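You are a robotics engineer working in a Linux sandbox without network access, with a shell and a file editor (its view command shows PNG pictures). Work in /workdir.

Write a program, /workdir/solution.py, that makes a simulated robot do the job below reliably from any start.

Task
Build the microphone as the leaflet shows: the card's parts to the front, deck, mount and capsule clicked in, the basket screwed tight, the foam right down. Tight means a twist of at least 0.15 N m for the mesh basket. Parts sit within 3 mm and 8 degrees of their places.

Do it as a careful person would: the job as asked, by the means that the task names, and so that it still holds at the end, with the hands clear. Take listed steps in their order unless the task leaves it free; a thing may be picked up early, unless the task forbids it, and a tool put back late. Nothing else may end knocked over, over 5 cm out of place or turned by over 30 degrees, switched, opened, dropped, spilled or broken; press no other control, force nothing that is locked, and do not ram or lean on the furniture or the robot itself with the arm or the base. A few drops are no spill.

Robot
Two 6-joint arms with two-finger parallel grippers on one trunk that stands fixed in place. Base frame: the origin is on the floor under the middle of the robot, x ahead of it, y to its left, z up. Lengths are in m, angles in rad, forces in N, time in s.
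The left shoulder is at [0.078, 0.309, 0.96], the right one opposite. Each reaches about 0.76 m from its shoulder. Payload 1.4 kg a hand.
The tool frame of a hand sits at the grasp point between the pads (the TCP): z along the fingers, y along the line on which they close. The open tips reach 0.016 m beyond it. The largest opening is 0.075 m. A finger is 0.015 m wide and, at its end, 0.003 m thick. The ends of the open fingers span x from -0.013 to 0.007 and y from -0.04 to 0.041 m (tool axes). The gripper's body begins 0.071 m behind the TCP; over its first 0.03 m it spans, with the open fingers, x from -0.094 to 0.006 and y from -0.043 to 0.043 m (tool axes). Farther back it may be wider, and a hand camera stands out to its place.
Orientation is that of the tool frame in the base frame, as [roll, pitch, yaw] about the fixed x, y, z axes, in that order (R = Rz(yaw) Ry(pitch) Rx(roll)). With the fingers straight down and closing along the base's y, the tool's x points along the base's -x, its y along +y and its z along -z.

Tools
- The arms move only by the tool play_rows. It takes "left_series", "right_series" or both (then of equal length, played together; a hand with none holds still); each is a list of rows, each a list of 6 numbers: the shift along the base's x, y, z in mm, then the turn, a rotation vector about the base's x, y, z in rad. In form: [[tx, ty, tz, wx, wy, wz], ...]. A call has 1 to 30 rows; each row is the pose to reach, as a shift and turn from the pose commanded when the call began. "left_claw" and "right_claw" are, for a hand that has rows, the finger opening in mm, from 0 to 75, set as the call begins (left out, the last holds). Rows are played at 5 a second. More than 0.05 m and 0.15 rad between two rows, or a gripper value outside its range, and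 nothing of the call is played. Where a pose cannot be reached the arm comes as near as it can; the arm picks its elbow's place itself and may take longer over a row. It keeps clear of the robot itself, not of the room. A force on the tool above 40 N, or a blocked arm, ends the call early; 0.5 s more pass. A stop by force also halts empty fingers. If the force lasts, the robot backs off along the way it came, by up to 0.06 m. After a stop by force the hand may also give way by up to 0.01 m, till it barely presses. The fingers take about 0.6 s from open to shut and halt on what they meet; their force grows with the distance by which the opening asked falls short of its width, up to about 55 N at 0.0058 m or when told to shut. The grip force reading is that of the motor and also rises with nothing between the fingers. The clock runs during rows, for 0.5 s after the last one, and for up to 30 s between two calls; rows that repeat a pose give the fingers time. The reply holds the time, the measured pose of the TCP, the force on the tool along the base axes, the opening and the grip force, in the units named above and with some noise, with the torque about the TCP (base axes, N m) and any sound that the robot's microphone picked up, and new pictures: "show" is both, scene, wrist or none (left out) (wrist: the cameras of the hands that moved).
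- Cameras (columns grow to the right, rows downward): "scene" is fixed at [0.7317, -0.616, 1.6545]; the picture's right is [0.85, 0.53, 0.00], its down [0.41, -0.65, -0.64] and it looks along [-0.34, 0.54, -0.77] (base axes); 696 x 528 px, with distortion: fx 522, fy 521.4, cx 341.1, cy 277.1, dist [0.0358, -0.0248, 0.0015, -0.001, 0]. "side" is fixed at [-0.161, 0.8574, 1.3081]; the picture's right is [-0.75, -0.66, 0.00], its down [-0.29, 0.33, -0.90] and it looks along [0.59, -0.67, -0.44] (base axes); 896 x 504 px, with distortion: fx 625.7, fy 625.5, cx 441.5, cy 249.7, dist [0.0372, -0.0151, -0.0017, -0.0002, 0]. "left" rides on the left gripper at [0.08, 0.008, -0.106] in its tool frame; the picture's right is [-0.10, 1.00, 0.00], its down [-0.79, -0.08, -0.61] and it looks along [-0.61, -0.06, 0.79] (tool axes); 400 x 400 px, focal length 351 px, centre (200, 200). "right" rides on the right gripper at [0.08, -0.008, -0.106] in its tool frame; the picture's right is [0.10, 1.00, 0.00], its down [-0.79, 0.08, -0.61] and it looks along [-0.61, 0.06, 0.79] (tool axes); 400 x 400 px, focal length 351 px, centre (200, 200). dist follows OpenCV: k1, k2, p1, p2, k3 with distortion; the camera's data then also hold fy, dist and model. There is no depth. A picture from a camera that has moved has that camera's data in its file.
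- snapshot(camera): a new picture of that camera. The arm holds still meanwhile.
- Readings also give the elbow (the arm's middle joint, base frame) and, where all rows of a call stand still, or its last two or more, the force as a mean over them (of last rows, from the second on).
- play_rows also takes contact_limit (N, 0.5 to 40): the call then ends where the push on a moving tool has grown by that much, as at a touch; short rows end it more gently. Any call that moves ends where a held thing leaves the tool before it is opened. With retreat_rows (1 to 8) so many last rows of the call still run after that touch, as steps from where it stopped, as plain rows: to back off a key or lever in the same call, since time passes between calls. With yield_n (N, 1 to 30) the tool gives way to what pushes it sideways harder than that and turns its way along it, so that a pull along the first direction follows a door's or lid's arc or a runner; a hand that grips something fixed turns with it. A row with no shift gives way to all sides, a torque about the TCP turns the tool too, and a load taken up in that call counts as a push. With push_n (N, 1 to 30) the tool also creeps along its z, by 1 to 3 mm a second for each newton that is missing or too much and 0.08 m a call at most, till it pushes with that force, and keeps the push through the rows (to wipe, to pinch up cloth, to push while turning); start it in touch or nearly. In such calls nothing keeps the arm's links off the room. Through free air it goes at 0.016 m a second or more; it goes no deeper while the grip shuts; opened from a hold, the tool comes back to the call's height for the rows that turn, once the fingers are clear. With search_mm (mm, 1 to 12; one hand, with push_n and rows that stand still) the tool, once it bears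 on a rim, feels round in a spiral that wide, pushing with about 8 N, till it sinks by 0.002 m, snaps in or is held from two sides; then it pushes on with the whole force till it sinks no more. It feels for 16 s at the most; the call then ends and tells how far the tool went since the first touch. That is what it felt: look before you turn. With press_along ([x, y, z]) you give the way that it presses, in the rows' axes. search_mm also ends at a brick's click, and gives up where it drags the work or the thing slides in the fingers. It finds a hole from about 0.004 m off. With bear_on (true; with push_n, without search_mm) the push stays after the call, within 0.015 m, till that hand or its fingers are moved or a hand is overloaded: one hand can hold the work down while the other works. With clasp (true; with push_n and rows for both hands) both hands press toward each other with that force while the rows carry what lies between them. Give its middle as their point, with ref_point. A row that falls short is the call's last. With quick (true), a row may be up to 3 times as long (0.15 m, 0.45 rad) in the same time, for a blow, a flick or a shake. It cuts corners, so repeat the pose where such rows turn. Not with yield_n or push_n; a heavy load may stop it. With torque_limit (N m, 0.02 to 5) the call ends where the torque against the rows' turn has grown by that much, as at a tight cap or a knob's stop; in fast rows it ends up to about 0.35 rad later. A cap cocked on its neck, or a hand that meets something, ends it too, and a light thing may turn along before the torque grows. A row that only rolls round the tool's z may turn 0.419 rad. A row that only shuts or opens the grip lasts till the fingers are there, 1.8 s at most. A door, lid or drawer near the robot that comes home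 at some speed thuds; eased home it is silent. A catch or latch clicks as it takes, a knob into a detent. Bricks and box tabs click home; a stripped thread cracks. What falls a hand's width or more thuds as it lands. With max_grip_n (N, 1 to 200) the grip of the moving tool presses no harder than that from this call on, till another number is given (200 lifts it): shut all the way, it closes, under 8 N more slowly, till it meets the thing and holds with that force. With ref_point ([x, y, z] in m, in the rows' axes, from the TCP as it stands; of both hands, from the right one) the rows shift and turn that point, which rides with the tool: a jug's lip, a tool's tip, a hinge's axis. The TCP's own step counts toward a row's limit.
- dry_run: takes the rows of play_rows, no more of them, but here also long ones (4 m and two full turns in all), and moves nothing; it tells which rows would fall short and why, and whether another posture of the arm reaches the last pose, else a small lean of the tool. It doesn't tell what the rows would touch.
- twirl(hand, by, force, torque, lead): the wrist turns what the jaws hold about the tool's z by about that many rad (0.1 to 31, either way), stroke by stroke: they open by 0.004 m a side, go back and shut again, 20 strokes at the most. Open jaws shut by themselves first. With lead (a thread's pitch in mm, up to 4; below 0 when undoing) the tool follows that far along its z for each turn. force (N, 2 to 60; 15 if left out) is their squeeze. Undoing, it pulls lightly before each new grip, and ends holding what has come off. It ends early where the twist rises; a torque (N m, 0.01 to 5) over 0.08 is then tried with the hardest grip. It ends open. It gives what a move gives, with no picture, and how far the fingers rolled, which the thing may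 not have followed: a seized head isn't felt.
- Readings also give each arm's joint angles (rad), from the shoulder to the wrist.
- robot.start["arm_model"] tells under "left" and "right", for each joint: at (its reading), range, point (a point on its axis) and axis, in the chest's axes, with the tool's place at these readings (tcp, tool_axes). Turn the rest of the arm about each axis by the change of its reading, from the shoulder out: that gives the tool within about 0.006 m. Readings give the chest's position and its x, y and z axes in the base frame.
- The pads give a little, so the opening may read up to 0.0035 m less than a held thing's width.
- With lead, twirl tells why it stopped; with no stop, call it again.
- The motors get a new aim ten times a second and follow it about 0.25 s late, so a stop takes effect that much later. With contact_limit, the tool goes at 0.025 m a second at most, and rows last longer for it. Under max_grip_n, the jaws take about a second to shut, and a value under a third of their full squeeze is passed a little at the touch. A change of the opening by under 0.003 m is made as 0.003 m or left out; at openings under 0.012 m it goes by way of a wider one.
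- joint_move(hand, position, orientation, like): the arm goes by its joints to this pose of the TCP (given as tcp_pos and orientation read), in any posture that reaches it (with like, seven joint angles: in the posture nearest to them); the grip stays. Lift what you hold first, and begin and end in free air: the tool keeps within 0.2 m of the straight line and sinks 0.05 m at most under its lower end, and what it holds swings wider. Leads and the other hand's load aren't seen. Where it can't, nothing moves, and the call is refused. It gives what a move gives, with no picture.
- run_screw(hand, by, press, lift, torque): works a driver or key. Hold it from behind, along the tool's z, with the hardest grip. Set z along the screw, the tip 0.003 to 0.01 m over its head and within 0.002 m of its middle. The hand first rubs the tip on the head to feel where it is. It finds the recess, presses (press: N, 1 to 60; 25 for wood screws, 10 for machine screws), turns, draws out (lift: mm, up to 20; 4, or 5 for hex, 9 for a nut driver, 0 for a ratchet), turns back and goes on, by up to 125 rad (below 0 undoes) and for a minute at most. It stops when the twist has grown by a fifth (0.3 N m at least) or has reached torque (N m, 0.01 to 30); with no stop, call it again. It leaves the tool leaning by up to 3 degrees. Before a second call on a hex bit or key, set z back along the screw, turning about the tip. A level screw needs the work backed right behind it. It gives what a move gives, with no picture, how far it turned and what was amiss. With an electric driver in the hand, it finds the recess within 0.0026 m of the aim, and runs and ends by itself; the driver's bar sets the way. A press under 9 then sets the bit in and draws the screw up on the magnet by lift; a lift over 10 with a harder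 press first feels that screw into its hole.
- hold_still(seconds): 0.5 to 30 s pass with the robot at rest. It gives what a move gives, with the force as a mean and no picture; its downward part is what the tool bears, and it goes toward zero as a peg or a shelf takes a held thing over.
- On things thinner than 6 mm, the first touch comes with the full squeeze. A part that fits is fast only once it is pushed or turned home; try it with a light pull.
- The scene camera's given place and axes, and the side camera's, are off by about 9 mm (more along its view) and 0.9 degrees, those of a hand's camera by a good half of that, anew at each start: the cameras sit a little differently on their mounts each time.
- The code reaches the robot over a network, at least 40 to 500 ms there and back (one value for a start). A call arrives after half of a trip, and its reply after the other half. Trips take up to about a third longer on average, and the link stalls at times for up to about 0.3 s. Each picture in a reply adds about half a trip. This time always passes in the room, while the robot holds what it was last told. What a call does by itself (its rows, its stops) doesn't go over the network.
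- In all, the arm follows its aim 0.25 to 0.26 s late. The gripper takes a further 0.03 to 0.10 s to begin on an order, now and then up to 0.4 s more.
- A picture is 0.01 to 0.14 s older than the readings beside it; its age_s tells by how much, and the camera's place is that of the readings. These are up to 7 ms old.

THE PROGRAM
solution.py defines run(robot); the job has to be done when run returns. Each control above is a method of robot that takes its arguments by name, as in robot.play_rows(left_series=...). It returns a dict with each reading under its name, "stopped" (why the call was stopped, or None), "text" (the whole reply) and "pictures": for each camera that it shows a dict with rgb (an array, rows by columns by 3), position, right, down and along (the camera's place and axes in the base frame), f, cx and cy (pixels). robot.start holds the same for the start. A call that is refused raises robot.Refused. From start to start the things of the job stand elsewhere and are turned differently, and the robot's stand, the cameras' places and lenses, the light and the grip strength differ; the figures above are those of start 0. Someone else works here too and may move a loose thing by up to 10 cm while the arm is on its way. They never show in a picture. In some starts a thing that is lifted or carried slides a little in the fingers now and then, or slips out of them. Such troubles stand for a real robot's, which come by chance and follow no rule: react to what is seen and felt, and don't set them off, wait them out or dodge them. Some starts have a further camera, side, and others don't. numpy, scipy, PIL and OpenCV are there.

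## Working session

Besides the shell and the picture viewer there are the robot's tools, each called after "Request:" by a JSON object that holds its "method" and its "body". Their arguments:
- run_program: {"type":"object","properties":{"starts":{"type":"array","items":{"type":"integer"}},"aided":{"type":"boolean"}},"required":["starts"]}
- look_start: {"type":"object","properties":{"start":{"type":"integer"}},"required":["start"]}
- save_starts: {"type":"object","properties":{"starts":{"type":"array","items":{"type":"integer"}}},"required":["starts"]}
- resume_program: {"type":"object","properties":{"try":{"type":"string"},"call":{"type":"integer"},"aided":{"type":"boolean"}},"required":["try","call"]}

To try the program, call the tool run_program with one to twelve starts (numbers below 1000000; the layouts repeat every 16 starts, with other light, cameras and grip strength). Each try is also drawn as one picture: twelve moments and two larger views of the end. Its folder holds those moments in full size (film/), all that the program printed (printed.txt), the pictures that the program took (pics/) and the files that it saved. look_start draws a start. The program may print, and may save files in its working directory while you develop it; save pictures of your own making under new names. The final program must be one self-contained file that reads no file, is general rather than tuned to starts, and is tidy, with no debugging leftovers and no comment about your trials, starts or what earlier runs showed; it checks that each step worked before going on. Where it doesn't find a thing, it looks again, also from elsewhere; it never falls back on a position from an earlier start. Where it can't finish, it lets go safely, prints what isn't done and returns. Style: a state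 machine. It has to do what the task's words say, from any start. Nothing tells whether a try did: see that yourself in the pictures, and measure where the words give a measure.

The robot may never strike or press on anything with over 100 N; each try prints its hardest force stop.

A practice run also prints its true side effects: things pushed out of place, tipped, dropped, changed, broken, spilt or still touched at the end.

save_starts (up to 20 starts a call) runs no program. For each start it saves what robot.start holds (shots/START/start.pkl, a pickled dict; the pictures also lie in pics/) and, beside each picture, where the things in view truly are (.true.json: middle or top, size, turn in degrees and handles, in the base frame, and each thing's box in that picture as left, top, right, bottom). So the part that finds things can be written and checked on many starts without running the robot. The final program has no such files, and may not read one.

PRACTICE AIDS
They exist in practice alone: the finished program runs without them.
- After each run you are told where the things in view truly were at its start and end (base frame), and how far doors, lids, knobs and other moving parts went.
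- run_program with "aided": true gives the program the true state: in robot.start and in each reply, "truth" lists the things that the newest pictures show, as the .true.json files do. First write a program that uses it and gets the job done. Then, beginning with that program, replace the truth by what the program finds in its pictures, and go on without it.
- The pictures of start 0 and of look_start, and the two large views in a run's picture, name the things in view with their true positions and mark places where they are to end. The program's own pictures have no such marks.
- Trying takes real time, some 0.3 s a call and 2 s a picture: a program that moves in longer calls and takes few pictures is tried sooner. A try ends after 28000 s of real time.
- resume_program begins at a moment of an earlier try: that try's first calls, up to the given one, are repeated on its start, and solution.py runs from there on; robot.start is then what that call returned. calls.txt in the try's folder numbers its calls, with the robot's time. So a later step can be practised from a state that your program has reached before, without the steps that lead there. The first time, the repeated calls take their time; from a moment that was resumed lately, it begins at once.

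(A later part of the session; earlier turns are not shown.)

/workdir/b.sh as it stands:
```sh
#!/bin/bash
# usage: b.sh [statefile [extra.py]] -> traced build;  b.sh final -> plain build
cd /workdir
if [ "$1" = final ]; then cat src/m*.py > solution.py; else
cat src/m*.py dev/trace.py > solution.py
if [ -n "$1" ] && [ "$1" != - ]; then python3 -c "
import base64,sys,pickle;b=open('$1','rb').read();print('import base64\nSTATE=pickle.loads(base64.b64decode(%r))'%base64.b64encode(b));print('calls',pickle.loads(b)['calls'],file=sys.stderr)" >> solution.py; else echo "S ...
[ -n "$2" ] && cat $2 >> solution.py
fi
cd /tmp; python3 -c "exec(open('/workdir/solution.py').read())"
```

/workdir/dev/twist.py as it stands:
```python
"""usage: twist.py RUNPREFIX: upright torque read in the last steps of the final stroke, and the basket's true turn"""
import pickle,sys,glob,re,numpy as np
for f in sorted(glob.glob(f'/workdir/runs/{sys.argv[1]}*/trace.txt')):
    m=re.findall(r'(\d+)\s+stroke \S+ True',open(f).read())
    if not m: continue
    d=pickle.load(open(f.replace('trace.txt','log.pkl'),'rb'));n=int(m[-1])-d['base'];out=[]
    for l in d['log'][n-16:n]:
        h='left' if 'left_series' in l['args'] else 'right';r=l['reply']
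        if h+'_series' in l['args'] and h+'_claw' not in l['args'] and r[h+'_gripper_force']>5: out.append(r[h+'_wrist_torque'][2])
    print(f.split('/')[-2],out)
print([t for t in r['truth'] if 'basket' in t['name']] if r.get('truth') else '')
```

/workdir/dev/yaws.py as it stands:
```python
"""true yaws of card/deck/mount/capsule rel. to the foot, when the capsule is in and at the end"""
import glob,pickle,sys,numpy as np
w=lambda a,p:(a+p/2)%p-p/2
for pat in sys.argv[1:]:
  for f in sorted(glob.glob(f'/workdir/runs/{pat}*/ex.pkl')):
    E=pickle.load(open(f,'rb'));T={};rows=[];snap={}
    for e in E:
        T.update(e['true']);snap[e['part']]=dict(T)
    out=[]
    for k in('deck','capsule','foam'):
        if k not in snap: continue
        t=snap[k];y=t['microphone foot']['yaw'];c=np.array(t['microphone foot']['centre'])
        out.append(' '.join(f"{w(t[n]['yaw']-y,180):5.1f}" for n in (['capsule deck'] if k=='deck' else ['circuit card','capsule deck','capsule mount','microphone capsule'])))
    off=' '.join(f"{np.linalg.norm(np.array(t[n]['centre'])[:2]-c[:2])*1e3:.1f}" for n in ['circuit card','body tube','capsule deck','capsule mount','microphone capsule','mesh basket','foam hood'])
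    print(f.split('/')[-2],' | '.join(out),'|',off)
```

```bash
cd /workdir; cat src/m6_parts.py
```

```text
# ----------------------------------------------------------------------------- the kit

ALL_ROUND = np.arange(12) * np.pi / 6
ACROSS_WIDTH, ACROSS_FACES = np.array([0.5, -0.5]) * np.pi, np.array([0, np.pi])
TIP_HALF = 0.0068
CLEAR_ENDS = 0.5


class Holds(NamedTuple):
    """Tool poses in a part's frame, with the width between the fingers and a penalty for each."""
    poses: np.ndarray
    widths: np.ndarray
    penalties: np.ndarray


def hold_poses(azimuth, tilt, along, height):
    """Tool poses with the middle of the fingertips at a height, and so far beyond the part's axis."""
    axes = tool_axes(azimuth, tilt)
    tips = np.stack(np.broadcast_arrays(along * np.cos(azimuth), along * np.sin(azimuth), height), -1)
    return frame(tips - axes[..., 2] * FINGER_TIP, axes)


def hold_rows(width, azimuth, tilt, along, height, penalty):
    return [(pose, width / 1e3, penalty) for pose in hold_poses(azimuth, tilt, along, height)]


def from_above(width, azimuths, floor, overlap, penalty=0.0):
    """Holds whose fingers come down to a floor and cover so much of the part above it; lengths in mm."""
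    azimuth, tilt = grid(azimuths, np.radians(np.arange(-30, 51, 10)))
    along = overlap / 2e3 * np.tan(tilt - 0.3)
    return hold_rows(width, azimuth, tilt, along, floor / 1e3 + TIP_HALF * np.abs(np.sin(tilt)), penalty)


def from_aside(width, azimuths, height, past, penalty=0.0, sides=(-1, 1)):
    """Holds whose fingers reach so far past the part's axis at a height; lengths in mm."""
    azimuth, side, tilt = grid(azimuths, sides, np.radians(np.arange(50, 111, 10)))
    along = side * (past / 1e3 - TIP_HALF * np.abs(np.cos(tilt)))
    return hold_rows(width, azimuth, side * tilt, along, np.full(len(tilt), height / 1e3), penalty)


def moved(holds, motions, penalty=0.0):
    """The holds, and their images under motions that leave the gripped faces the same."""
    return holds + [(motion @ pose, width, own + penalty) for motion in motions for pose, width, own in holds]


def post(radius, low, high, pose=np.eye(4)):
    return Block(pose @ frame(Z * (low + high) / 2e3), np.array([radius, radius, (high - low) / 2]) / 1e3, True)


def brick(x, y, z):
    return box_between(*np.transpose([limits(extent) for extent in (x, y, z)]) / 1e3)


def tipped(shape, angle=90, roll=0):
    """The pose of a shape on the ground at the origin, rolled about its axis and then tipped forward; in degrees."""
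    pose = turned(X, np.radians(angle)) @ turned(Z, np.radians(roll)) @ frame(-shape.centre)
    return shifted(pose, -Z * transform(pose, shape.corners)[:, 2].min())


class Mark:
    """A dark rectangle in a round face at the top of a part, and the turns that change nothing else; in mm."""

    def __init__(self, half, surround, height, contrast, turns):
        points = np.transpose(grid(*(np.linspace(-a, a, 19) for a in surround), [height]))
        points = points[norm(points[:, :2] / surround) <= 1]
        inside = (np.abs(points[:, :2]) < half).all(1)
        self.points, self.weights = points / 1e3, ~inside / (~inside).sum() - inside / inside.sum()
        self.area, self.contrast, self.turns = 4e-6 * np.prod(half), contrast, np.array(turns)


class Ends:
    """Tells a part's ends apart: in like patches of points on the one, the brightness is rougher than a limit.

    flip turns the part end for end, and so takes these patches to the smooth end.
    """

    def __init__(self, patches, normals, limit, flip):
        self.patches, self.normals, self.limit, self.flip = patches / 1e3, normals, limit, flip
        trends = np.c_[np.ones(patches.shape[1]), patches[0]]
        self.without_trend = np.eye(len(trends)) - trends @ np.linalg.pinv(trends, 1e-9)

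    def _roughness(self, view, scene, pose):
        local = inverse(view.camera.pose()) @ pose
        points = transform(local, self.patches.reshape(-1, 3)).reshape(self.patches.shape)
        pixels, middles = view.project(points), points.mean(1)
        depth = cast(view.rays(pixels.reshape(-1, 2)), scene)[0].reshape(pixels.shape[:2])
        facing = -((self.normals @ local[:3, :3].T) * unit(middles)).sum(1)
        shown = (view.shows(pixels) & (depth > points[..., 2] - 0.004)).all(1) & (facing > np.maximum(0.35, 8 * norm(middles) ** 2))
        if pixels[shown, :, 0].size < 40:
            return 0.0
        brightness = np.log(read_pixels(view.image.mean(2), pixels[shown]) + 0.06)
        return np.log((brightness @ self.without_trend).std(1).mean() / self.limit + 0.01)

    def evidence(self, views, things, pose):
        """Above 0 where the views speak for this pose, below 0 where they have the part end for end."""
        scenes = [(view, scene_in(view, [*things, *view.fingers])) for view in views]
        return sum(self._roughness(*scene, pose) - self._roughness(*scene, pose @ self.flip) for scene in scenes)


class Part:
    """One part of the microphone: how it looks, how to hold it and where it belongs.

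    turns lists the poses that leave it unchanged, rests the ways it is laid on level ground, leans the other
    ways it may lie there, nests its places on the board. It sits on its base at the height seat. On the way
    there it passes the mouths of its guides at those heights above the seat, and from engaged downward it stays
    in them by itself; all three in mm. It is gripped with the force squeeze, or only up to its width if that
    is 0, and clicks in at the force click. twins take it to other poses that look the same from some sides.
    """

    def __init__(self, name, shape, hull, holds, turns, rests, base=None, seat=0, mouths=(0,), engaged=0, squeeze=25,
                 click=0, weight=0, nests=(), leans=(), mark=None, ends=None, twins=()):
        self.name, self.shape, self.hull, self.turns, self.rests = name, shape, hull, np.array(turns), rests
        self.holds = Holds(*map(np.array, zip(*holds)))
        self.base, self.seat, self.mouths, self.engaged = base, seat / 1e3, np.array(mouths) / 1e3, engaged / 1e3
        self.squeeze, self.click, self.weight = squeeze, click, weight
        self.nests, self.leans, self.mark, self.ends, self.twins = nests, leans, mark, ends, twins
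        self.skin = np.vstack([block.skin() for block in hull])
        self.round = len(turns) > 2
        self.pose = None

    def home(self):
        return self.base.pose @ frame(Z * self.seat)

    def middle(self):
        return transform(self.pose, self.shape.centre)

    def is_guided(self):
        """Whether the part stands in line with its home, no higher than the first of its mouths."""
        if not self.base or self.base.pose is None or self.pose is None:
            return False
        local = inverse(self.home()) @ self.likest(self.pose, self.home())
        return norm(local[:2, 3]) < 0.008 and local[2, 2] > 0.95 and -0.006 < local[2, 3] < self.mouths[0] + 0.004

    def rise(self):
        """How far the part stands above its home."""
        return (inverse(self.home()) @ self.likest(self.pose, self.home()))[2, 3]

    def way_home(self):
        """Poses on the part's way down through its guides."""
        return self.home() @ frame(Z * np.arange(0, self.mouths[0] + 0.003, 0.002)[:, None])

    def balls(self, pose):
        return np.c_[transform(pose, self.skin), np.zeros(len(self.skin))]

    def likest(self, pose, model):
        """The same pose of the part, described as nearly like a model pose as its symmetry allows."""
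        poses = pose @ self.turns
        pose = poses[(poses[:, :3, :3] * model[:3, :3]).sum((1, 2)).argmax()]
        return pose @ turned(Z, heading((inverse(pose) @ model)[:2, 0])) if self.round else pose


def end_for_end(length, axis=X):
    return frame(Z * length / 1e3, about(axis, np.pi))


def swivelled(shape, pose):
    """A pose with half a turn about the vertical through the shape's middle."""
    middle = frame(transform(pose, shape.centre))
    return middle @ turned(Z, np.pi) @ inverse(middle) @ pose


def kit():
    """The parts in the leaflet's order."""
    standing, half_turns, all_turns = np.eye(4), turned(Z, ACROSS_FACES), turned(Z, ALL_ROUND)
    disc = frame(Z * 0.0273)
    slot = np.transpose(grid(np.linspace(-5.6, 5.6, 15), np.linspace(-3, 3, 9), [29]))
    outward = about(Z, np.arange(48) * np.pi / 24)[..., 0]
    mesh = 22.4 * outward[:, None] + Z * np.linspace(56, 64, 9)[:, None]
    foot = Part("foot", FOOT,
                [post(56, 0, 16.3), post(23, 16.3, 54), *(brick(x, 4.4, (54, 128)) for x in ((13.5, 18.4), (-18.4, -13.5)))],
                from_above(36.8, ACROSS_WIDTH, 98, 24), [standing], [standing], squeeze=55, weight=13.3)
    card = Part("card", CARD, [brick(16, 1.2, (0, 66)), brick(9.6, (-12.4, 0), (12, 43.4))],
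                from_above(2.4, ACROSS_FACES, 52, 12) + from_above(32, ACROSS_WIDTH, 42, 20, 0.5)
                + [hold for height in (8, 15, 22, 30, 37, 44)
                   for hold in from_aside(32, ACROSS_WIDTH, height, min(7, 14.8 - height / 4.1), abs(height - 37) / 40)]
                + [hold for side in (-1, 1) for hold in from_aside(19.2, [side * np.pi / 2], 37, -1.6, 6, [side])],
                [standing], [tipped(CARD, 104), tipped(CARD, -90)],
                foot, 54, [74], 57, 20, nests=frame(RACK_PLACE, about(Z, ACROSS_WIDTH)),
                leans=[tipped(CARD, 52), tipped(CARD, 90, 58), tipped(CARD, 90, -58)], twins=[end_for_end(66, Y)])
    tube = Part("tube", TUBE, [post(23, 0, 80)],
                moved(from_above(45.8, ALL_ROUND, 54, 24) + from_above(45.8, ALL_ROUND, 65, 13, 1.5)
                      + from_aside(45.8, ALL_ROUND, 56, 12), [end_for_end(79.7)]),
                [*all_turns, *(all_turns @ end_for_end(79.7))], [standing, tipped(TUBE)], foot, 48, [80, 6])
    deck = Part("deck", DECK, [post(23, 0, 15.2), post(19.6, 15.2, 21.6)], from_above(45.6, ALL_ROUND, 8, 8),
                half_turns, [standing], tube, 74, [6], 2, 55, 24,
                leans=[tipped(DECK, 180)], mark=Mark((8.3, 5.8), (10.3, 10.3), 21, 0.4, turned(Z, np.radians(np.arange(-90, 90, 1.5)))))
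    mount = Part("mount", MOUNT, [brick(8, 5.5, (0, 29))],
                 from_above(16, ACROSS_WIDTH, 16, 12) + from_above(11, ACROSS_FACES, 16, 12)
                 + moved(from_aside(16, ACROSS_WIDTH, 21, 3.7) + from_aside(11, ACROSS_FACES, 21, 6), [end_for_end(29)]),
                 half_turns, [standing, tipped(MOUNT), tipped(MOUNT, 90, 90)], deck, 10, [12], 5, 50, 18,
                 mark=Mark((4.3, 1.7), (7.5, 4.6), 29, 0.25, [standing, end_for_end(29)]),
                 ends=Ends(slot[None], Z[None], 0.085, end_for_end(29)))
    capsule = Part("capsule", CAPSULE, [post(16, -4.8, 4.8, disc @ turned(X, np.pi / 2)), brick(7, 4.7, (0, 13))],
                   from_above(32, ACROSS_WIDTH, 19, 16) + from_above(9.6, ACROSS_FACES, 24, 16, 0.5)
                   + moved(from_aside(32, ACROSS_WIDTH, 27, 3),
                           disc @ turned(Y, np.radians([-40, -20, 20, 40, 140, 160, 180, 200, 220])) @ inverse(disc), 1.0),
                   half_turns, [tipped(CAPSULE)], mount, 21, [8], 4, 40, 18,
                   nests=[frame(HOLDER_PLACE + Z * 0.0035, about(Z, np.pi / 2))],
                   leans=[tipped(CAPSULE, angle, 90) for angle in (65, 110, 155)])
    basket = Part("basket", BASKET, [post(23, 0, 70)],
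                  from_above(45, ALL_ROUND, 40, 20) + moved(from_aside(45, ALL_ROUND, 42, 12), [end_for_end(66)]),
                  all_turns, [standing, tipped(BASKET)], deck, 16, [59, 5.6], 6.5, 14,
                  ends=Ends(mesh, outward, 0.13, end_for_end(68)))
    foam = Part("foam", FOAM, [post(29, 0, 64)], from_above(57.6, ALL_ROUND, 30, 20) + from_aside(57.6, ALL_ROUND, 35, 14),
                all_turns, [standing, tipped(FOAM)], basket, 16, [54], 46, 0)
    return [foot, card, tube, deck, mount, capsule, basket, foam]
```

```bash
cd /workdir; python3 - <<'E'
import glob,re,collections
D=collections.defaultdict(list)
for f in sorted(glob.glob('runs/0[5-6]*/trace.txt')):
    part=None
    for l in open(f):
        m=re.match(r'\d+ (TAKE|PUSH_HOME) (\w+)',l)
        if m: part=m[2]
        m=re.search(r'taken w([\d.]+)/([\d.]+)',l)
        if m: D[part,float(m[2])].append((round(float(m[1])-float(m[2]),1),f.split('/')[1]))
for k,v in sorted(D.items()):
    v.sort(); print(k,len(v),[x[0] for x in v][:4],'med',v[len(v)//2][0],[x[0] for x in v][-3:], v[0][1], v[-1][1])
E
sed -n 1,400p runs/065_start124/trace.txt | awk '$1>=215 && $1<=330' | cut -c1-170
```

```text
('basket', 45.0) 45 [-1.3, -1.3, -1.1, -1.1] med -0.8 [0.1, 0.1, 0.2] 050_start78 050_start70
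('capsule', 32.0) 57 [-1.8, -1.7, -1.6, -1.6] med -1.3 [-1.1, -1.1, -1.0] 052_start95 062_start109
('card', 2.4) 9 [-1.1, -1.0, -1.0, -1.0] med -1.0 [-0.9, -0.8, -0.6] 051_start82 065_start114
('card', 32.0) 56 [-1.2, -1.2, -1.2, -1.1] med -0.8 [-0.6, -0.6, -0.6] 050_start72 065_start119
('deck', 45.6) 43 [-2.4, -0.8, -0.8, -0.8] med -0.7 [-0.6, -0.6, -0.6] 065_start124 065_start114
('foam', 57.6) 32 [-5.0, -4.9, -4.3, -3.8] med -3.5 [-3.3, -3.2, -2.8] 052_start93 062_start111
('foot', 36.8) 52 [-0.1, 0.0, 0.0, 0.0] med 0.2 [0.3, 0.3, 0.3] 051_start78 065_start124
('mount', 11.0) 3 [-0.6, -0.5, -0.4] med -0.5 [-0.6, -0.5, -0.4] 051_start83 065_start126
('mount', 16.0) 44 [-1.0, -1.0, -1.0, -1.0] med -0.9 [-0.7, -0.7, -0.7] 050_start71 065_start124
('tube', 45.8) 35 [-1.0, -0.9, -0.9, -0.9] med -0.7 [-0.2, -0.2, -0.2] 062_start111 065_start115
219   find deck agr0.90 odds1.40 n7072 at[542.8  64.6 779.3] up[ 0. -0. 10.] err[ 6.8  6.6 -0.7]
219 CHOOSE deck t526
219   move left cost7.9 w46 lean40 through=False goal=None
219 TAKE deck t526
226   ex  deck 76/84/353 d[-0.4 -0.1  0.3 -0.  -0.1 -3.2] 
238 MOVED capsule deck [ 1. -6.  0.]
238   taken w43.2/45.6 dev[-0.   0.   0.1]
239 INSERT deck t573
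243   ex  deck 61/67/472 90/92/296 0/0/0 95/96/356 d[-0.8 -0.3 -1.  -0.   1.5  1.4] off[ 0.9 -2.4 16.9][ 1.3 -1.8 -0.9] TRUE xy[ 9. -3.] z136 yaw-17 tilt1
253   ex  deck 60/65/483 83/90/289 0/0/0 95/96/346 d[-1.1 -0.   1.3  0.1 -2.8  0.4] off[-5.  -2.8 15.7][-3.   2.3 -0.6] TRUE xy[ 8. -8.] z133 yaw-17 tilt6
263   ex  deck 61/65/472 84/92/268 0/0/0 94/96/327 d[-0.3  0.1 -0.4  0.1 -1.4  0.4] off[-0.4 -0.6 10.6][-2.2  0.8  0.8] TRUE xy[ 6. -4.] z129 yaw-15 tilt3
267   ex  deck 59/66/472 83/92/261 0/0/0 92/96/330 d[ 0.3 -0.1 -0.5  0.4  0.   0.1] off[ 0.1  0.1 10.9][-1.2 -0.1  0.5] TRUE xy[ 6. -3.] z130 yaw-15 tilt2
268     sink 0 h7.6
269     press 3 h7.9
270     press 6 h7.9
273     sink 10 h8.4
283   ex  deck 59/67/469 85/91/253 0/0/0 93/95/325 d[-0.8 -0.1  0.9  0.3 -0.3 -0. ] off[-1.  -0.2  8.8][-0.4  0.2 -0.2] TRUE xy[ 5. -4.] z128 yaw-16 tilt1
291   ex  deck 60/67/466 87/92/247 0/0/0 94/95/330 d[-1.   0.4  1.5 -0.4 -0.2  0.1] off[-1.1 -1.7  7.7][-0.7 -0.2 -0.3] TRUE xy[ 5. -4.] z128 yaw-16 tilt1
296   ex  deck 69/69/480 84/91/254 0/0/0 94/96/332 d[-1.8  0.3  2.4  0.1 -0.7 -0. ] off[-1.4 -2.8  8.8][-0.9  0.6  0.2] TRUE xy[ 4. -3.] z129 yaw-15 tilt2
305   ex  deck 69/69/472 81/93/260 0/0/0 95/95/340 d[-0.9 -0.1  1.1  0.3 -0.5  0. ] off[-0.6 -1.5  9.6][-0.8  0.9  0.2] TRUE xy[ 1. -1.] z131 yaw-15 tilt1
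306     sink 0 h5.0
307     press 3 h5.4
308     press 6 h5.3
310     sink 10 h5.7
321   ex  deck 68/69/484 84/92/271 0/0/0 95/95/332 d[-0.1  0.2  0.1 -0.2  0.2  0.5] off[-1.2 -1.2 11.4][-0.6  0.5  0.1] TRUE xy[ 1. -2.] z133 yaw-15 tilt1
```

```bash
cd /workdir; python3 - <<'E'
import glob,re,collections
import numpy as np
D=collections.defaultdict(list)
for f in sorted(glob.glob('runs/05[0-4]*/trace.txt')+glob.glob('runs/06[2-5]*/trace.txt')):
    st=None
    for l in open(f):
        m=re.match(r'\d+ ([A-Z_]+) (\w+) t',l)
        if m: st=m[1]; first=True
        m=re.search(r'ex T? ?(\w+) (\d+)/(\d+)/(\d+)',l)
        if m and st in('TAKE','INSERT') and first:
            first=False
            D[m[1],st].append((round((int(m[2])/100)**.5*(int(m[3])/100)**.25,2),int(m[2]),f.split('/')[1]))
for k,v in sorted(D.items()):
    v.sort(); print(k,len(v),[x[0] for x in v][:8],'med',v[len(v)//2][0], v[0][2],v[1][2])
E
python3 -c "
import cv2,numpy as np
a=cv2.imread('/workdir/runs/065_start124/ex0226.jpg');b=cv2.imread('/workdir/runs/065_start124/ex0243.jpg')
cv2.imwrite('/tmp/v.jpg',np.hstack([a,b])[:, :2400])"
```

```text
('basket', 'INSERT') 32 [0.82, 0.84, 0.87, 0.87, 0.88, 0.88, 0.89, 0.89] med 0.91 065_start124 051_start81
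('basket', 'TAKE') 48 [0.72, 0.72, 0.75, 0.78, 0.81, 0.82, 0.85, 0.88] med 0.94 051_start81 051_start80
('capsule', 'INSERT') 32 [0.84, 0.88, 0.88, 0.89, 0.89, 0.89, 0.9, 0.9] med 0.92 062_start104 053_start98
('capsule', 'TAKE') 45 [0.34, 0.74, 0.79, 0.8, 0.84, 0.85, 0.86, 0.89] med 0.95 062_start104 052_start87
('card', 'INSERT') 36 [0.61, 0.68, 0.81, 0.82, 0.83, 0.83, 0.84, 0.84] med 0.87 062_start110 062_start110
('card', 'TAKE') 69 [0.62, 0.66, 0.68, 0.7, 0.71, 0.71, 0.73, 0.77] med 0.91 052_start93 053_start98
('deck', 'INSERT') 34 [0.68, 0.69, 0.7, 0.71, 0.71, 0.73, 0.73, 0.74] med 0.78 062_start111 065_start113
('deck', 'TAKE') 41 [0.29, 0.31, 0.83, 0.84, 0.84, 0.85, 0.87, 0.88] med 0.9 051_start83 065_start124
('foam', 'INSERT') 34 [0.62, 0.67, 0.69, 0.72, 0.74, 0.75, 0.75, 0.76] med 0.79 051_start82 065_start114
('foam', 'TAKE') 33 [0.37, 0.59, 0.65, 0.67, 0.78, 0.81, 0.81, 0.81] med 0.84 050_start69 052_start95
('foot', 'TAKE') 54 [0.81, 0.82, 0.84, 0.87, 0.87, 0.88, 0.88, 0.89] med 0.92 053_start99 051_start81
('mount', 'INSERT') 32 [0.72, 0.79, 0.79, 0.79, 0.8, 0.8, 0.81, 0.81] med 0.86 062_start112 065_start115
('mount', 'TAKE') 36 [0.87, 0.9, 0.91, 0.91, 0.92, 0.92, 0.92, 0.92] med 0.96 052_start89 062_start111
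('tube', 'INSERT') 33 [0.66, 0.72, 0.75, 0.76, 0.82, 0.82, 0.82, 0.83] med 0.88 053_start108 062_start111
('tube', 'TAKE') 37 [0.8, 0.87, 0.91, 0.91, 0.91, 0.91, 0.91, 0.91] med 0.94 052_start93 062_start109
```

View /tmp/v.jpg

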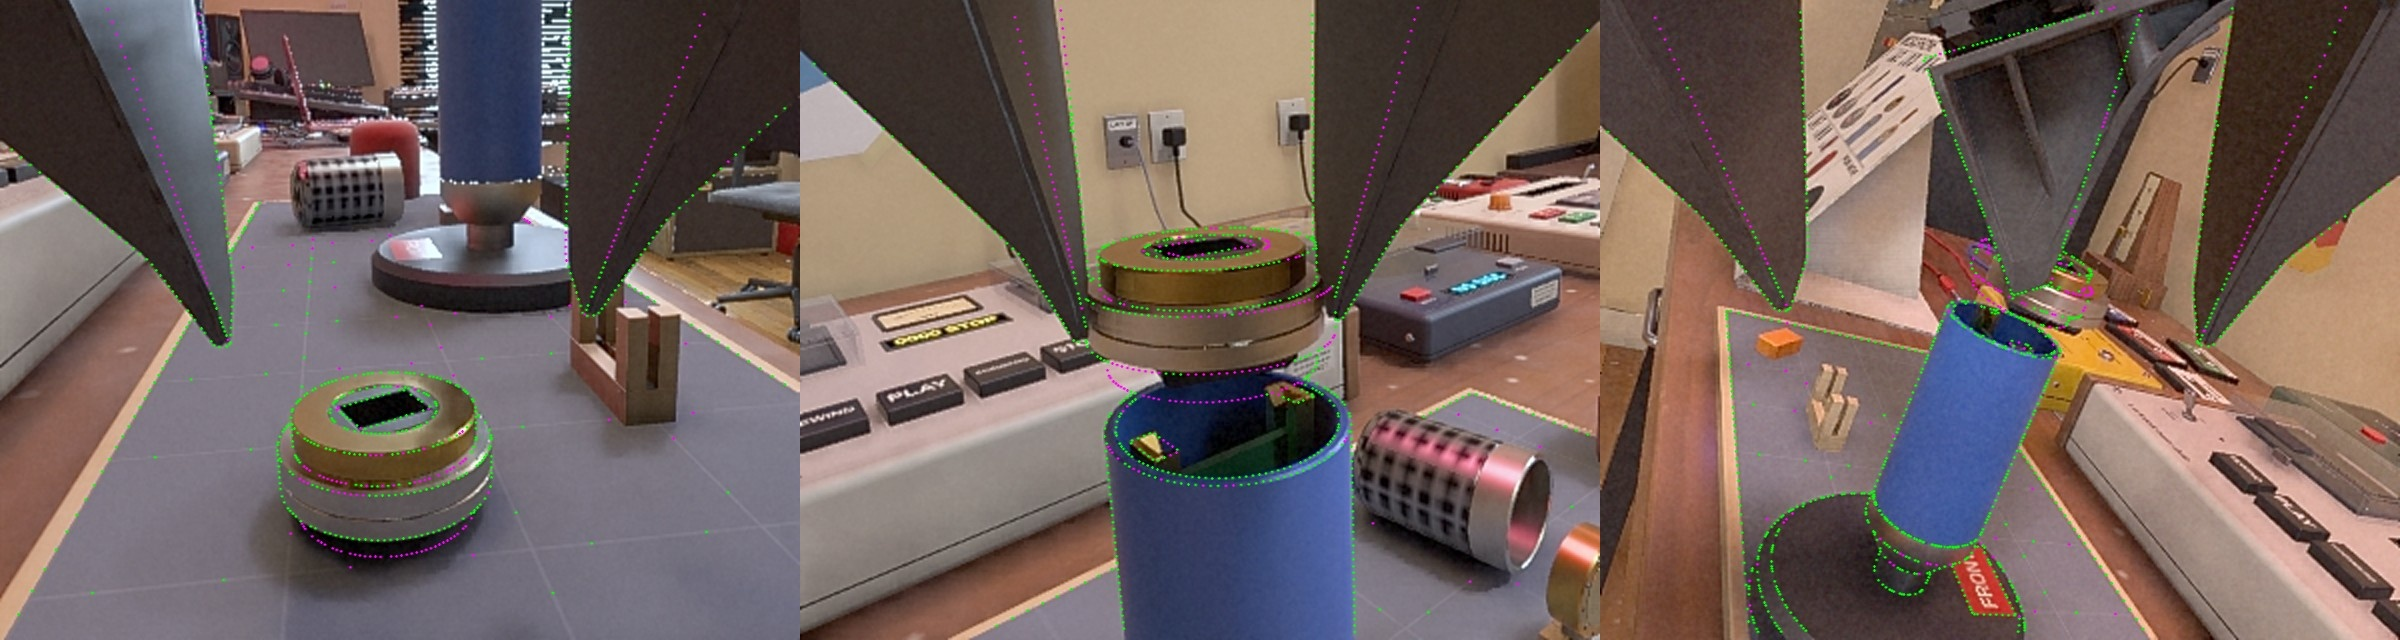

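```bash
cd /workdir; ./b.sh
```

```text
(no output)
```

Request:
{"method": "run_program", "body": {"starts": [132,133,134,137,138,140], "aided": true}}

```text
start 132: the program ran to its end; ended at 1627 s after 677 calls; force stops 0; side effects: none; picture: runs/066_start132/film.png
truly, at the start (base frame, m): microphone foot middle [0.388, -0.217, 0.833], turned 170.0 degrees; circuit card middle [0.352, -0.055, 0.802], turned -90.0 degrees; body tube middle [0.391, 0.142, 0.8], turned 70.0 degrees; foam hood middle [0.326, -0.394, 0.801], turned -76.0 degrees; capsule deck middle [0.444, 0.035, 0.78], turned -90.0 degrees; capsule mount middle [0.359, 0.035, 0.783], turned -90.0 degrees; microphone capsule middle [0.362, -0.349, 0.774], turned -178.0 degrees; mesh basket middle [0.446, -0.321, 0.804], turned -90.0 degrees; microphone kit board middle [0.402, -0.185, 0.779], turned -90.0 degrees; cassette deck dub button middle [0.595, -0.225, 0.826], slid to -0.0 (shut 0.0, open 0.002); cassette deck stop button middle [0.595, -0.185, 0.826], slid to -0.0 (shut 0.0, open 0.002); cassette deck input knob middle [0.61, -0.295, 0.831], turned to 162.0 degrees (shut 0.0, open 270.0); cassette deck power switch middle [0.609, 0.01, 0.835], turned to 0.0 degrees (shut 0.0, open 50.0); cassette deck rewind button middle [0.595, -0.065, 0.826], slid to -0.0 (shut 0.0, open 0.002); cassette deck forward button middle [0.595, -0.145, 0.826], slid to -0.0 (shut 0.0, open 0.002); cassette deck play button middle [0.595, -0.105, 0.826], slid to -0.0 (shut 0.0, open 0.002)
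truly, at the end (base frame, m): microphone foot middle [0.364, -0.157, 0.833], turned -92.0 degrees; circuit card middle [0.358, -0.157, 0.856], turned -92.0 degrees; body tube middle [0.364, -0.158, 0.857], turned 65.0 degrees; foam hood middle [0.365, -0.158, 0.955], turned 45.0 degrees; capsule deck middle [0.364, -0.158, 0.902], turned -93.0 degrees; capsule mount middle [0.364, -0.158, 0.916], turned -95.0 degrees; mesh basket middle [0.364, -0.158, 0.942], turned -27.0 degrees; microphone leaflet middle [0.409, 0.441, 0.893], turned -89.0 degrees; microphone kit board middle [0.402, -0.185, 0.779], turned -91.0 degrees; red test lead first plug middle [0.57, 0.366, 0.766], turned 180.0 degrees; disc writer write button middle [0.58, -0.437, 0.802], slid to -0.0 (shut 0.0, open 0.002); cassette deck input knob middle [0.61, -0.295, 0.831], turned to 162.0 degrees (shut 0.0, open 270.0); adapter drawer middle [0.482, 0.362, 0.638], slid to 0.0 (shut 0.0, open 0.336); cassette deck dub button middle [0.595, -0.225, 0.826], slid to -0.0 (shut 0.0, open 0.002); disc writer verify button middle [0.58, -0.553, 0.802], slid to -0.0 (shut 0.0, open 0.002); cable tester test button middle [0.592, 0.195, 0.807], slid to -0.0 (shut 0.0, open 0.002)
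truly, parts that move: cassette deck dub button slides from 0 (shut) to 2 (open) mm: -0 at the start, -0 to -0 on the way, -0 at the end; cassette deck stop button slides from 0 (shut) to 2 (open) mm: -0 at the start, -0 to -0 on the way, -0 at the end; cassette deck input knob turns from 0 (shut) to 270 (open) degrees: 162 at the start, 162 to 162 on the way, 162 at the end; cassette deck power switch turns from 0 (shut) to 50 (open) degrees: 0 at the start, 0 to 0 on the way, 0 at the end; cassette deck rewind button slides from 0 (shut) to 2 (open) mm: -0 at the start, -0 to -0 on the way, -0 at the end; cassette deck forward button slides from 0 (shut) to 2 (open) mm: -0 at the start, -0 to -0 on the way, -0 at the end; cassette deck play button slides from 0 (shut) to 2 (open) mm: -0 at the start, -0 to -0 on the way, -0 at the end; disc writer write button slides from 0 (shut) to 2 (open) mm: -0 at the start, -0 to -0 on the way, -0 at the end
insert: a move ended early (stopped in row 10 (right hand): the held thing left the tool; the commanded pose is now the measured one)
The microphone is built.

start 133: the program ran to its end; ended at 1727 s after 691 calls; force stops 0; side effects: none; picture: runs/066_start133/film.png
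truly, at the start (base frame, m): microphone foot middle [0.504, 0.035, 0.833], turned -56.0 degrees; circuit card middle [0.466, 0.207, 0.774], turned 179.0 degrees; body tube middle [0.538, 0.408, 0.785], turned -17.0 degrees; foam hood middle [0.541, -0.267, 0.792], turned 170.0 degrees; capsule deck middle [0.525, 0.276, 0.78], turned -90.0 degrees; capsule mount middle [0.44, 0.277, 0.783], turned -90.0 degrees; microphone capsule middle [0.467, -0.102, 0.774], turned 22.0 degrees; mesh basket middle [0.515, -0.068, 0.792], turned 68.0 degrees; microphone kit board middle [0.484, 0.057, 0.779], turned -90.0 degrees; disc writer verify button middle [0.63, -0.353, 0.802], slid to -0.0 (shut 0.0, open 0.002); cassette deck power switch middle [0.659, 0.21, 0.835], turned to 0.0 degrees (shut 0.0, open 50.0); drum sampler erase button middle [0.635, -0.525, 0.807], slid to -0.0 (shut 0.0, open 0.002); cassette deck rewind button middle [0.645, 0.135, 0.826], slid to -0.0 (shut 0.0, open 0.002); cable tester test button middle [0.642, 0.395, 0.807], slid to -0.0 (shut 0.0, open 0.002); cassette deck play button middle [0.645, 0.095, 0.826], slid to -0.0 (shut 0.0, open 0.002); disc writer write button middle [0.63, -0.237, 0.802], slid to -0.0 (shut 0.0, open 0.002)
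truly, at the end (base frame, m): microphone foot middle [0.447, 0.04, 0.833], turned 87.0 degrees; circuit card middle [0.452, 0.04, 0.856], turned 87.0 degrees; body tube middle [0.447, 0.041, 0.857], turned -162.0 degrees; foam hood middle [0.446, 0.041, 0.955], turned 150.0 degrees; capsule deck middle [0.446, 0.041, 0.902], turned -92.0 degrees; capsule mount middle [0.446, 0.041, 0.916], turned -91.0 degrees; microphone capsule middle [0.446, 0.041, 0.944], turned 88.0 degrees; mesh basket middle [0.446, 0.041, 0.942], turned -175.0 degrees; microphone leaflet middle [0.485, 0.649, 0.893], turned -87.0 degrees; disc writer verify button middle [0.63, -0.353, 0.802], slid to -0.0 (shut 0.0, open 0.002)
truly, parts that move: disc writer verify button slides from 0 (shut) to 2 (open) mm: -0 at the start, -0 to -0 on the way, -0 at the end; cassette deck power switch turns from 0 (shut) to 50 (open) degrees: 0 at the start, 0 to 0 on the way, 0 at the end; drum sampler erase button slides from 0 (shut) to 2 (open) mm: -0 at the start, -0 to -0 on the way, -0 at the end; cassette deck rewind button slides from 0 (shut) to 2 (open) mm: -0 at the start, -0 to -0 on the way, -0 at the end; cable tester test button slides from 0 (shut) to 2 (open) mm: -0 at the start, -0 to -0 on the way, -0 at the end; cassette deck play button slides from 0 (shut) to 2 (open) mm: -0 at the start, -0 to -0 on the way, -0 at the end; disc writer write button slides from 0 (shut) to 2 (open) mm: -0 at the start, -0 to -0 on the way, -0 at the end; cassette deck forward button slides from 0 (shut) to 2 (open) mm: -0 at the start, -0 to -0 on the way, -0 at the end
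The microphone is built.

start 134: the program ran to its end; ended at 1592 s after 698 calls; force stops 0; side effects: none; picture: runs/066_start134/film.png
truly, at the start (base frame, m): microphone foot middle [0.423, 0.021, 0.833], turned -115.0 degrees; circuit card middle [0.401, 0.167, 0.802], turned -89.0 degrees; body tube middle [0.505, 0.145, 0.809], turned -155.0 degrees; foam hood middle [0.433, -0.189, 0.801], turned -144.0 degrees; capsule deck middle [0.491, 0.258, 0.78], turned -89.0 degrees; capsule mount middle [0.406, 0.258, 0.783], turned -89.0 degrees; microphone capsule middle [0.419, -0.125, 0.774], turned 134.0 degrees; mesh basket middle [0.5, -0.096, 0.804], turned -89.0 degrees; microphone leaflet middle [0.454, 0.592, 0.893], turned -88.0 degrees; microphone kit board middle [0.454, 0.038, 0.779], turned -89.0 degrees; cassette deck dub button middle [0.645, -0.025, 0.826], slid to -0.0 (shut 0.0, open 0.002); cassette deck stop button middle [0.645, 0.015, 0.826], slid to -0.0 (shut 0.0, open 0.002); cassette deck input knob middle [0.66, -0.095, 0.831], turned to 162.0 degrees (shut 0.0, open 270.0); cassette deck forward button middle [0.645, 0.055, 0.826], slid to -0.0 (shut 0.0, open 0.002); disc writer write button middle [0.63, -0.237, 0.802], slid to -0.0 (shut 0.0, open 0.002); cassette deck play button middle [0.645, 0.095, 0.826], slid to -0.0 (shut 0.0, open 0.002)
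truly, at the end (base frame, m): microphone foot middle [0.419, 0.009, 0.833], turned -92.0 degrees; circuit card middle [0.413, 0.01, 0.856], turned -92.0 degrees; body tube middle [0.418, 0.01, 0.857], turned 155.0 degrees; foam hood middle [0.419, 0.01, 0.955], turned -166.0 degrees; capsule deck middle [0.419, 0.009, 0.902], turned -92.0 degrees; capsule mount middle [0.419, 0.009, 0.916], turned -91.0 degrees; microphone capsule middle [0.419, 0.009, 0.944], turned 91.0 degrees; mesh basket middle [0.419, 0.009, 0.942], turned -44.0 degrees; microphone leaflet middle [0.454, 0.592, 0.893], turned -88.0 degrees; disc writer verify button middle [0.63, -0.353, 0.802], slid to -0.0 (shut 0.0, open 0.002); cable tester test button middle [0.642, 0.395, 0.807], slid to -0.0 (shut 0.0, open 0.002)
truly, parts that move: cassette deck dub button slides from 0 (shut) to 2 (open) mm: -0 at the start, -0 to -0 on the way, -0 at the end; cassette deck stop button slides from 0 (shut) to 2 (open) mm: -0 at the start, -0 to -0 on the way, -0 at the end; cassette deck input knob turns from 0 (shut) to 270 (open) degrees: 162 at the start, 162 to 162 on the way, 162 at the end; cassette deck forward button slides from 0 (shut) to 2 (open) mm: -0 at the start, -0 to -0 on the way, -0 at the end; disc writer write button slides from 0 (shut) to 2 (open) mm: -0 at the start, -0 to -0 on the way, -0 at the end; cassette deck play button slides from 0 (shut) to 2 (open) mm: -0 at the start, -0 to -0 on the way, -0 at the end; cassette deck rewind button slides from 0 (shut) to 2 (open) mm: -0 at the start, -0 to -0 on the way, -0 at the end; cassette deck power switch turns from 0 (shut) to 50 (open) degrees: 0 at the start, 0 to 0 on the way, 0 at the end
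The microphone is built.

start 137: the program ran to its end; ended at 1525 s after 678 calls; force stops 0; side effects: none; picture: runs/066_start137/film.png
truly, at the start (base frame, m): microphone foot middle [0.404, -0.083, 0.833], turned -17.0 degrees; circuit card middle [0.432, 0.068, 0.774], turned -82.0 degrees; body tube middle [0.448, 0.252, 0.8], turned -135.0 degrees; foam hood middle [0.422, -0.4, 0.798], turned 47.0 degrees; capsule deck middle [0.511, 0.117, 0.78], turned -89.0 degrees; capsule mount middle [0.413, 0.108, 0.774], turned -35.0 degrees; microphone capsule middle [0.433, -0.234, 0.794], turned -89.0 degrees; mesh basket middle [0.51, -0.238, 0.792], turned 178.0 degrees; microphone kit board middle [0.475, -0.103, 0.779], turned -89.0 degrees; cassette deck power switch middle [0.659, 0.11, 0.835], turned to 0.0 degrees (shut 0.0, open 50.0); cassette deck rewind button middle [0.645, 0.035, 0.826], slid to -0.0 (shut 0.0, open 0.002); cassette deck dub button middle [0.645, -0.125, 0.826], slid to -0.0 (shut 0.0, open 0.002); cassette deck stop button middle [0.645, -0.085, 0.826], slid to -0.0 (shut 0.0, open 0.002); cassette deck play button middle [0.645, -0.005, 0.826], slid to -0.0 (shut 0.0, open 0.002); cassette deck input knob middle [0.66, -0.195, 0.831], turned to 162.0 degrees (shut 0.0, open 270.0); cassette deck forward button middle [0.645, -0.045, 0.826], slid to -0.0 (shut 0.0, open 0.002)
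truly, at the end (base frame, m): microphone foot middle [0.402, -0.083, 0.833], turned 89.0 degrees; circuit card middle [0.408, -0.084, 0.856], turned 89.0 degrees; body tube middle [0.402, -0.084, 0.857], turned 83.0 degrees; foam hood middle [0.402, -0.084, 0.955], turned 150.0 degrees; capsule deck middle [0.403, -0.084, 0.902], turned -91.0 degrees; capsule mount middle [0.403, -0.084, 0.916], turned 89.0 degrees; microphone capsule middle [0.403, -0.084, 0.944], turned -90.0 degrees; mesh basket middle [0.403, -0.084, 0.942], turned 121.0 degrees; microphone leaflet middle [0.449, 0.531, 0.893], turned -90.0 degrees; microphone kit board middle [0.475, -0.103, 0.779], turned -89.0 degrees; disc writer write button middle [0.63, -0.337, 0.802], slid to -0.0 (shut 0.0, open 0.002); cable tester test button middle [0.642, 0.295, 0.807], slid to -0.0 (shut 0.0, open 0.002); disc writer verify button middle [0.63, -0.453, 0.802], slid to -0.0 (shut 0.0, open 0.002); red test lead first plug middle [0.62, 0.466, 0.766], turned 180.0 degrees
truly, parts that move: cassette deck power switch turns from 0 (shut) to 50 (open) degrees: 0 at the start, 0 to 0 on the way, 0 at the end; cassette deck rewind button slides from 0 (shut) to 2 (open) mm: -0 at the start, -0 to -0 on the way, -0 at the end; cassette deck dub button slides from 0 (shut) to 2 (open) mm: -0 at the start, -0 to -0 on the way, -0 at the end; cassette deck stop button slides from 0 (shut) to 2 (open) mm: -0 at the start, -0 to -0 on the way, -0 at the end; cassette deck play button slides from 0 (shut) to 2 (open) mm: -0 at the start, -0 to -0 on the way, -0 at the end; cassette deck input knob turns from 0 (shut) to 270 (open) degrees: 162 at the start, 162 to 162 on the way, 162 at the end; cassette deck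 forward button slides from 0 (shut) to 2 (open) mm: -0 at the start, -0 to -0 on the way, -0 at the end; cable tester test button slides from 0 (shut) to 2 (open) mm: -0 at the start, -0 to -0 on the way, -0 at the end
The microphone is built.

start 138: the program ran to its end; ended at 1613 s after 705 calls; force stops 0; side effects: none; picture: runs/066_start138/film.png
truly, at the start (base frame, m): microphone foot middle [0.446, -0.091, 0.833], turned -170.0 degrees; circuit card middle [0.453, 0.025, 0.774], turned -80.0 degrees; body tube middle [0.442, 0.279, 0.8], turned -91.0 degrees; foam hood middle [0.557, -0.342, 0.801], turned -109.0 degrees; capsule deck middle [0.554, 0.157, 0.78], turned -91.0 degrees; capsule mount middle [0.45, 0.157, 0.774], turned -160.0 degrees; microphone capsule middle [0.464, -0.192, 0.794], turned -91.0 degrees; mesh basket middle [0.554, -0.198, 0.804], turned -91.0 degrees; microphone kit board middle [0.511, -0.063, 0.779], turned -91.0 degrees
truly, at the end (base frame, m): microphone foot middle [0.442, -0.092, 0.833], turned 87.0 degrees; circuit card middle [0.448, -0.092, 0.856], turned 87.0 degrees; body tube middle [0.442, -0.093, 0.857], turned 158.0 degrees; foam hood middle [0.441, -0.093, 0.955], turned -84.0 degrees; capsule deck middle [0.442, -0.092, 0.902], turned -94.0 degrees; capsule mount middle [0.442, -0.092, 0.916], turned 88.0 degrees; microphone capsule middle [0.442, -0.092, 0.944], turned -92.0 degrees; mesh basket middle [0.442, -0.092, 0.942], turned -86.0 degrees; microphone leaflet middle [0.537, 0.546, 0.893], turned -87.0 degrees
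truly, parts that move: cassette deck rewind button slides from 0 (shut) to 2 (open) mm: -0 at the start, -0 to -0 on the way, -0 at the end; cassette deck play button slides from 0 (shut) to 2 (open) mm: -0 at the start, -0 to -0 on the way, -0 at the end; cassette deck forward button slides from 0 (shut) to 2 (open) mm: -0 at the start, -0 to -0 on the way, -0 at the end; cassette deck power switch turns from 0 (shut) to 50 (open) degrees: 0 at the start, 0 to 0 on the way, 0 at the end; cassette deck stop button slides from 0 (shut) to 2 (open) mm: -0 at the start, -0 to -0 on the way, -0 at the end; cassette deck dub button slides from 0 (shut) to 2 (open) mm: -0 at the start, -0 to -0 on the way, -0 at the end; battery drawer slides from 0 (shut) to 336 (open) mm: 0 at the start, 0 to 0 on the way, 0 at the end; cassette deck input knob turns from 0 (shut) to 270 (open) degrees: 162 at the start, 162 to 162 on the way, 162 at the end
take: the tube is not where it was expected
The microphone is built.

start 140: the program ran to its end; ended at 2074 s after 789 calls; force stops 0; side effects: none; picture: runs/066_start140/film.png
truly, at the start (base frame, m): microphone foot middle [0.558, -0.101, 0.833], turned 120.0 degrees; circuit card middle [0.436, -0.007, 0.774], turned -5.0 degrees; body tube middle [0.597, 0.022, 0.809], turned -42.0 degrees; foam hood middle [0.497, -0.385, 0.801], turned 48.0 degrees; capsule deck middle [0.525, 0.116, 0.78], turned 18.0 degrees; capsule mount middle [0.447, 0.105, 0.774], turned 136.0 degrees; microphone capsule middle [0.464, -0.246, 0.794], turned -90.0 degrees; mesh basket middle [0.534, -0.268, 0.792], turned 9.0 degrees; microphone leaflet middle [0.535, 0.437, 0.893], turned -93.0 degrees
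truly, at the end (base frame, m): microphone foot middle [0.471, -0.118, 0.833], turned 87.0 degrees; circuit card middle [0.476, -0.118, 0.856], turned 87.0 degrees; body tube middle [0.47, -0.117, 0.857], turned -75.0 degrees; foam hood middle [0.471, -0.118, 0.955], turned 100.0 degrees; capsule deck middle [0.471, -0.118, 0.902], turned -93.0 degrees; capsule mount middle [0.471, -0.118, 0.916], turned 89.0 degrees; microphone capsule middle [0.471, -0.118, 0.944], turned -92.0 degrees; mesh basket middle [0.471, -0.118, 0.942], turned 90.0 degrees; microphone leaflet middle [0.535, 0.437, 0.893], turned -93.0 degrees
truly, parts that move: cassette deck power switch turns from 0 (shut) to 50 (open) degrees: 0 at the start, 0 to 0 on the way, 0 at the end; cable tester test button slides from 0 (shut) to 2 (open) mm: -0 at the start, -0 to -0 on the way, -0 at the end; cassette deck rewind button slides from 0 (shut) to 2 (open) mm: -0 at the start, -0 to -0 on the way, -0 at the end; cassette deck forward button slides from 0 (shut) to 2 (open) mm: -0 at the start, -0 to -0 on the way, -0 at the end; cassette deck stop button slides from 0 (shut) to 2 (open) mm: -0 at the start, -0 to -0 on the way, -0 at the end; cassette deck play button slides from 0 (shut) to 2 (open) mm: -0 at the start, -0 to -0 on the way, -0 at the end; cassette deck dub button slides from 0 (shut) to 2 (open) mm: -0 at the start, -0 to -0 on the way, -0 at the end; cassette deck input knob turns from 0 (shut) to 270 (open) degrees: 162 at the start, 162 to 162 on the way, 162 at the end
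The microphone is built.
```

```bash
cd /workdir; python3 dev/sum.py 066 | grep -E "^0|TROUBLE|pop|MOVED" | cut -c1-260; python3 dev/twist.py 066 | cut -c1-200; python3 dev/yaws.py 066 | cut -c1-200
```

```text
066_start132 676 
  157 deck: r20w46 [177 MOVED capsule deck [-2. 1. 0.]] [179 STOP stopped in row 10 (right hand): the held thing left the tool; the comm] [180 TROUBLE a move ended early (stopped in row 10 (right hand): the held thing lef] find(deck agr0.91 err[17.2  2.  -0.6]
  338 basket: r30w45 =xy[0. 0.] z141 yaw66 tilt0 <428 pop> s p24 <440 snap> p28 s s s s s s s <575 pop> <579 snap> s <586 pop> <589 snap> s s <626 pop> <629 snap> s TIGHT(19.1: 19.1 True 23 28 46 deck-1) =xy[ 0. -1.] z138 yaw65 tilt0 
066_start133 690 
  323 basket: l60w45* [348 MOVED mesh basket [-1. -3. 0.]] =xy[-1. -3.] z143 yaw166 tilt2 <401 pop> <404 snap> s s s s s s s s s s s s TIGHT(20.3: 19 12 15 30 44 deck1) =xy[-1. 1.] z138 yaw98 tilt0 
066_start134 696 
066_start137 677 
  32 foot: l30w37>mat [53 MOVED mesh basket [0. 2. 0.]] 
  373 basket: [374 MOVED mesh basket [ 1. -2. 0.]] r60w45* [376 MOVED mesh basket [ 0. -9. 0.]] =xy[1. 4.] z142 yaw40 tilt3 <460 pop> <463 snap> s s s s s s s s s <621 pop> <624 snap> s TIGHT(19.0: True 21 19 35 46 deck0) =xy[ 1. -1.] z138 yaw32 tilt0 
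066_start138 704 
  115 tube: l40w46 [118 MOVED body tube [ 90. -10. 0.]] [120 TROUBLE the tube is not where it was expected] find(tube agr0.97 err[3.4 3.3 0. ]) l40w46 rim(176) =xy[0. 0.] z48 yaw71 tilt0 
066_start140 787 
  31 foot: r30w37>mat [42 MOVED mesh basket [ 0. -2. 0.]] 
  416 basket: r130w45>mat [435 MOVED mesh basket [ 1. -2. -1.]] l90w45* [454 MOVED mesh basket [-2. 2. 1.]] [472 MOVED mesh basket [0. 2. 0.]] =xy[0. 0.] z141 yaw2 tilt0 s s s s s s s s s s s TIGHT(19.4: 13 14 32 36 53 deck0) =xy[0. 0.] z138 yaw3 tilt0 
066_start132 [0.2, 0.1, -0.03, 0.02, 0.31, 0.25, 0.48, 0.09]
066_start133 [0.22, 0.2, 0.22, 0.25, 0.35, 0.38, 0.36, 0.31, 0.28, 0.16, 0.07, 0.1, 0.2, 0.41, 0.13]
066_start134 [0.19, 0.3, 0.41, 0.29, 0.34, 0.3, 0.09, 0.14, 0.09, 0.27, 0.45, 0.17]
066_start137 [0.04, -0.03, 0.01, 0.29, 0.26, 0.4, 0.44, 0.12]
066_start138 [0.25, 0.07, 0.14, 0.13, 0.16, 0.2, 0.22, 0.29, 0.46, 0.1]
066_start140 [0.2, 0.21, 0.22, 0.23, 0.28, 0.25, 0.23, 0.18, 0.2, 0.12, 0.14, 0.32, 0.28, 0.45, 0.11]
[{'name': 'mesh basket', 'centre': [0.471, -0.118, 0.942], 'size': [0.046, 0.046, 0.07], 'yaw': 90.0, 'tilt': 0, 'foot_top_z': [0.907, 0.977]}]
066_start132   1.0 |   0.0   0.0  -2.0   0.0 |   0.0  -1.0  -3.0  -2.0 | 6.0 1.0 1.0 1.0 1.0 1.0 1.4
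066_start133   0.0 |  -1.0   0.0   0.0   0.0 |   0.0   1.0   2.0   1.0 | 5.0 1.0 1.4 1.4 1.4 1.4 1.4
066_start134   0.0 |   0.0   0.0   2.0   4.0 |   0.0   0.0   1.0   3.0 | 6.1 1.4 0.0 0.0 0.0 0.0 1.0
066_start137   0.0 |   0.0   0.0   0.0   1.0 |   0.0   0.0   0.0   1.0 | 6.1 1.0 1.4 1.4 1.4 1.4 1.0
066_start138  -1.0 |   0.0  -1.0   1.0   1.0 |   0.0  -1.0   1.0   1.0 | 6.0 1.0 0.0 0.0 0.0 0.0 1.4
066_start140   0.0 |   0.0   0.0   2.0   0.0 |   0.0   0.0   2.0   1.0 | 5.0 1.4 0.0 0.0 0.0 0.0 0.0
```

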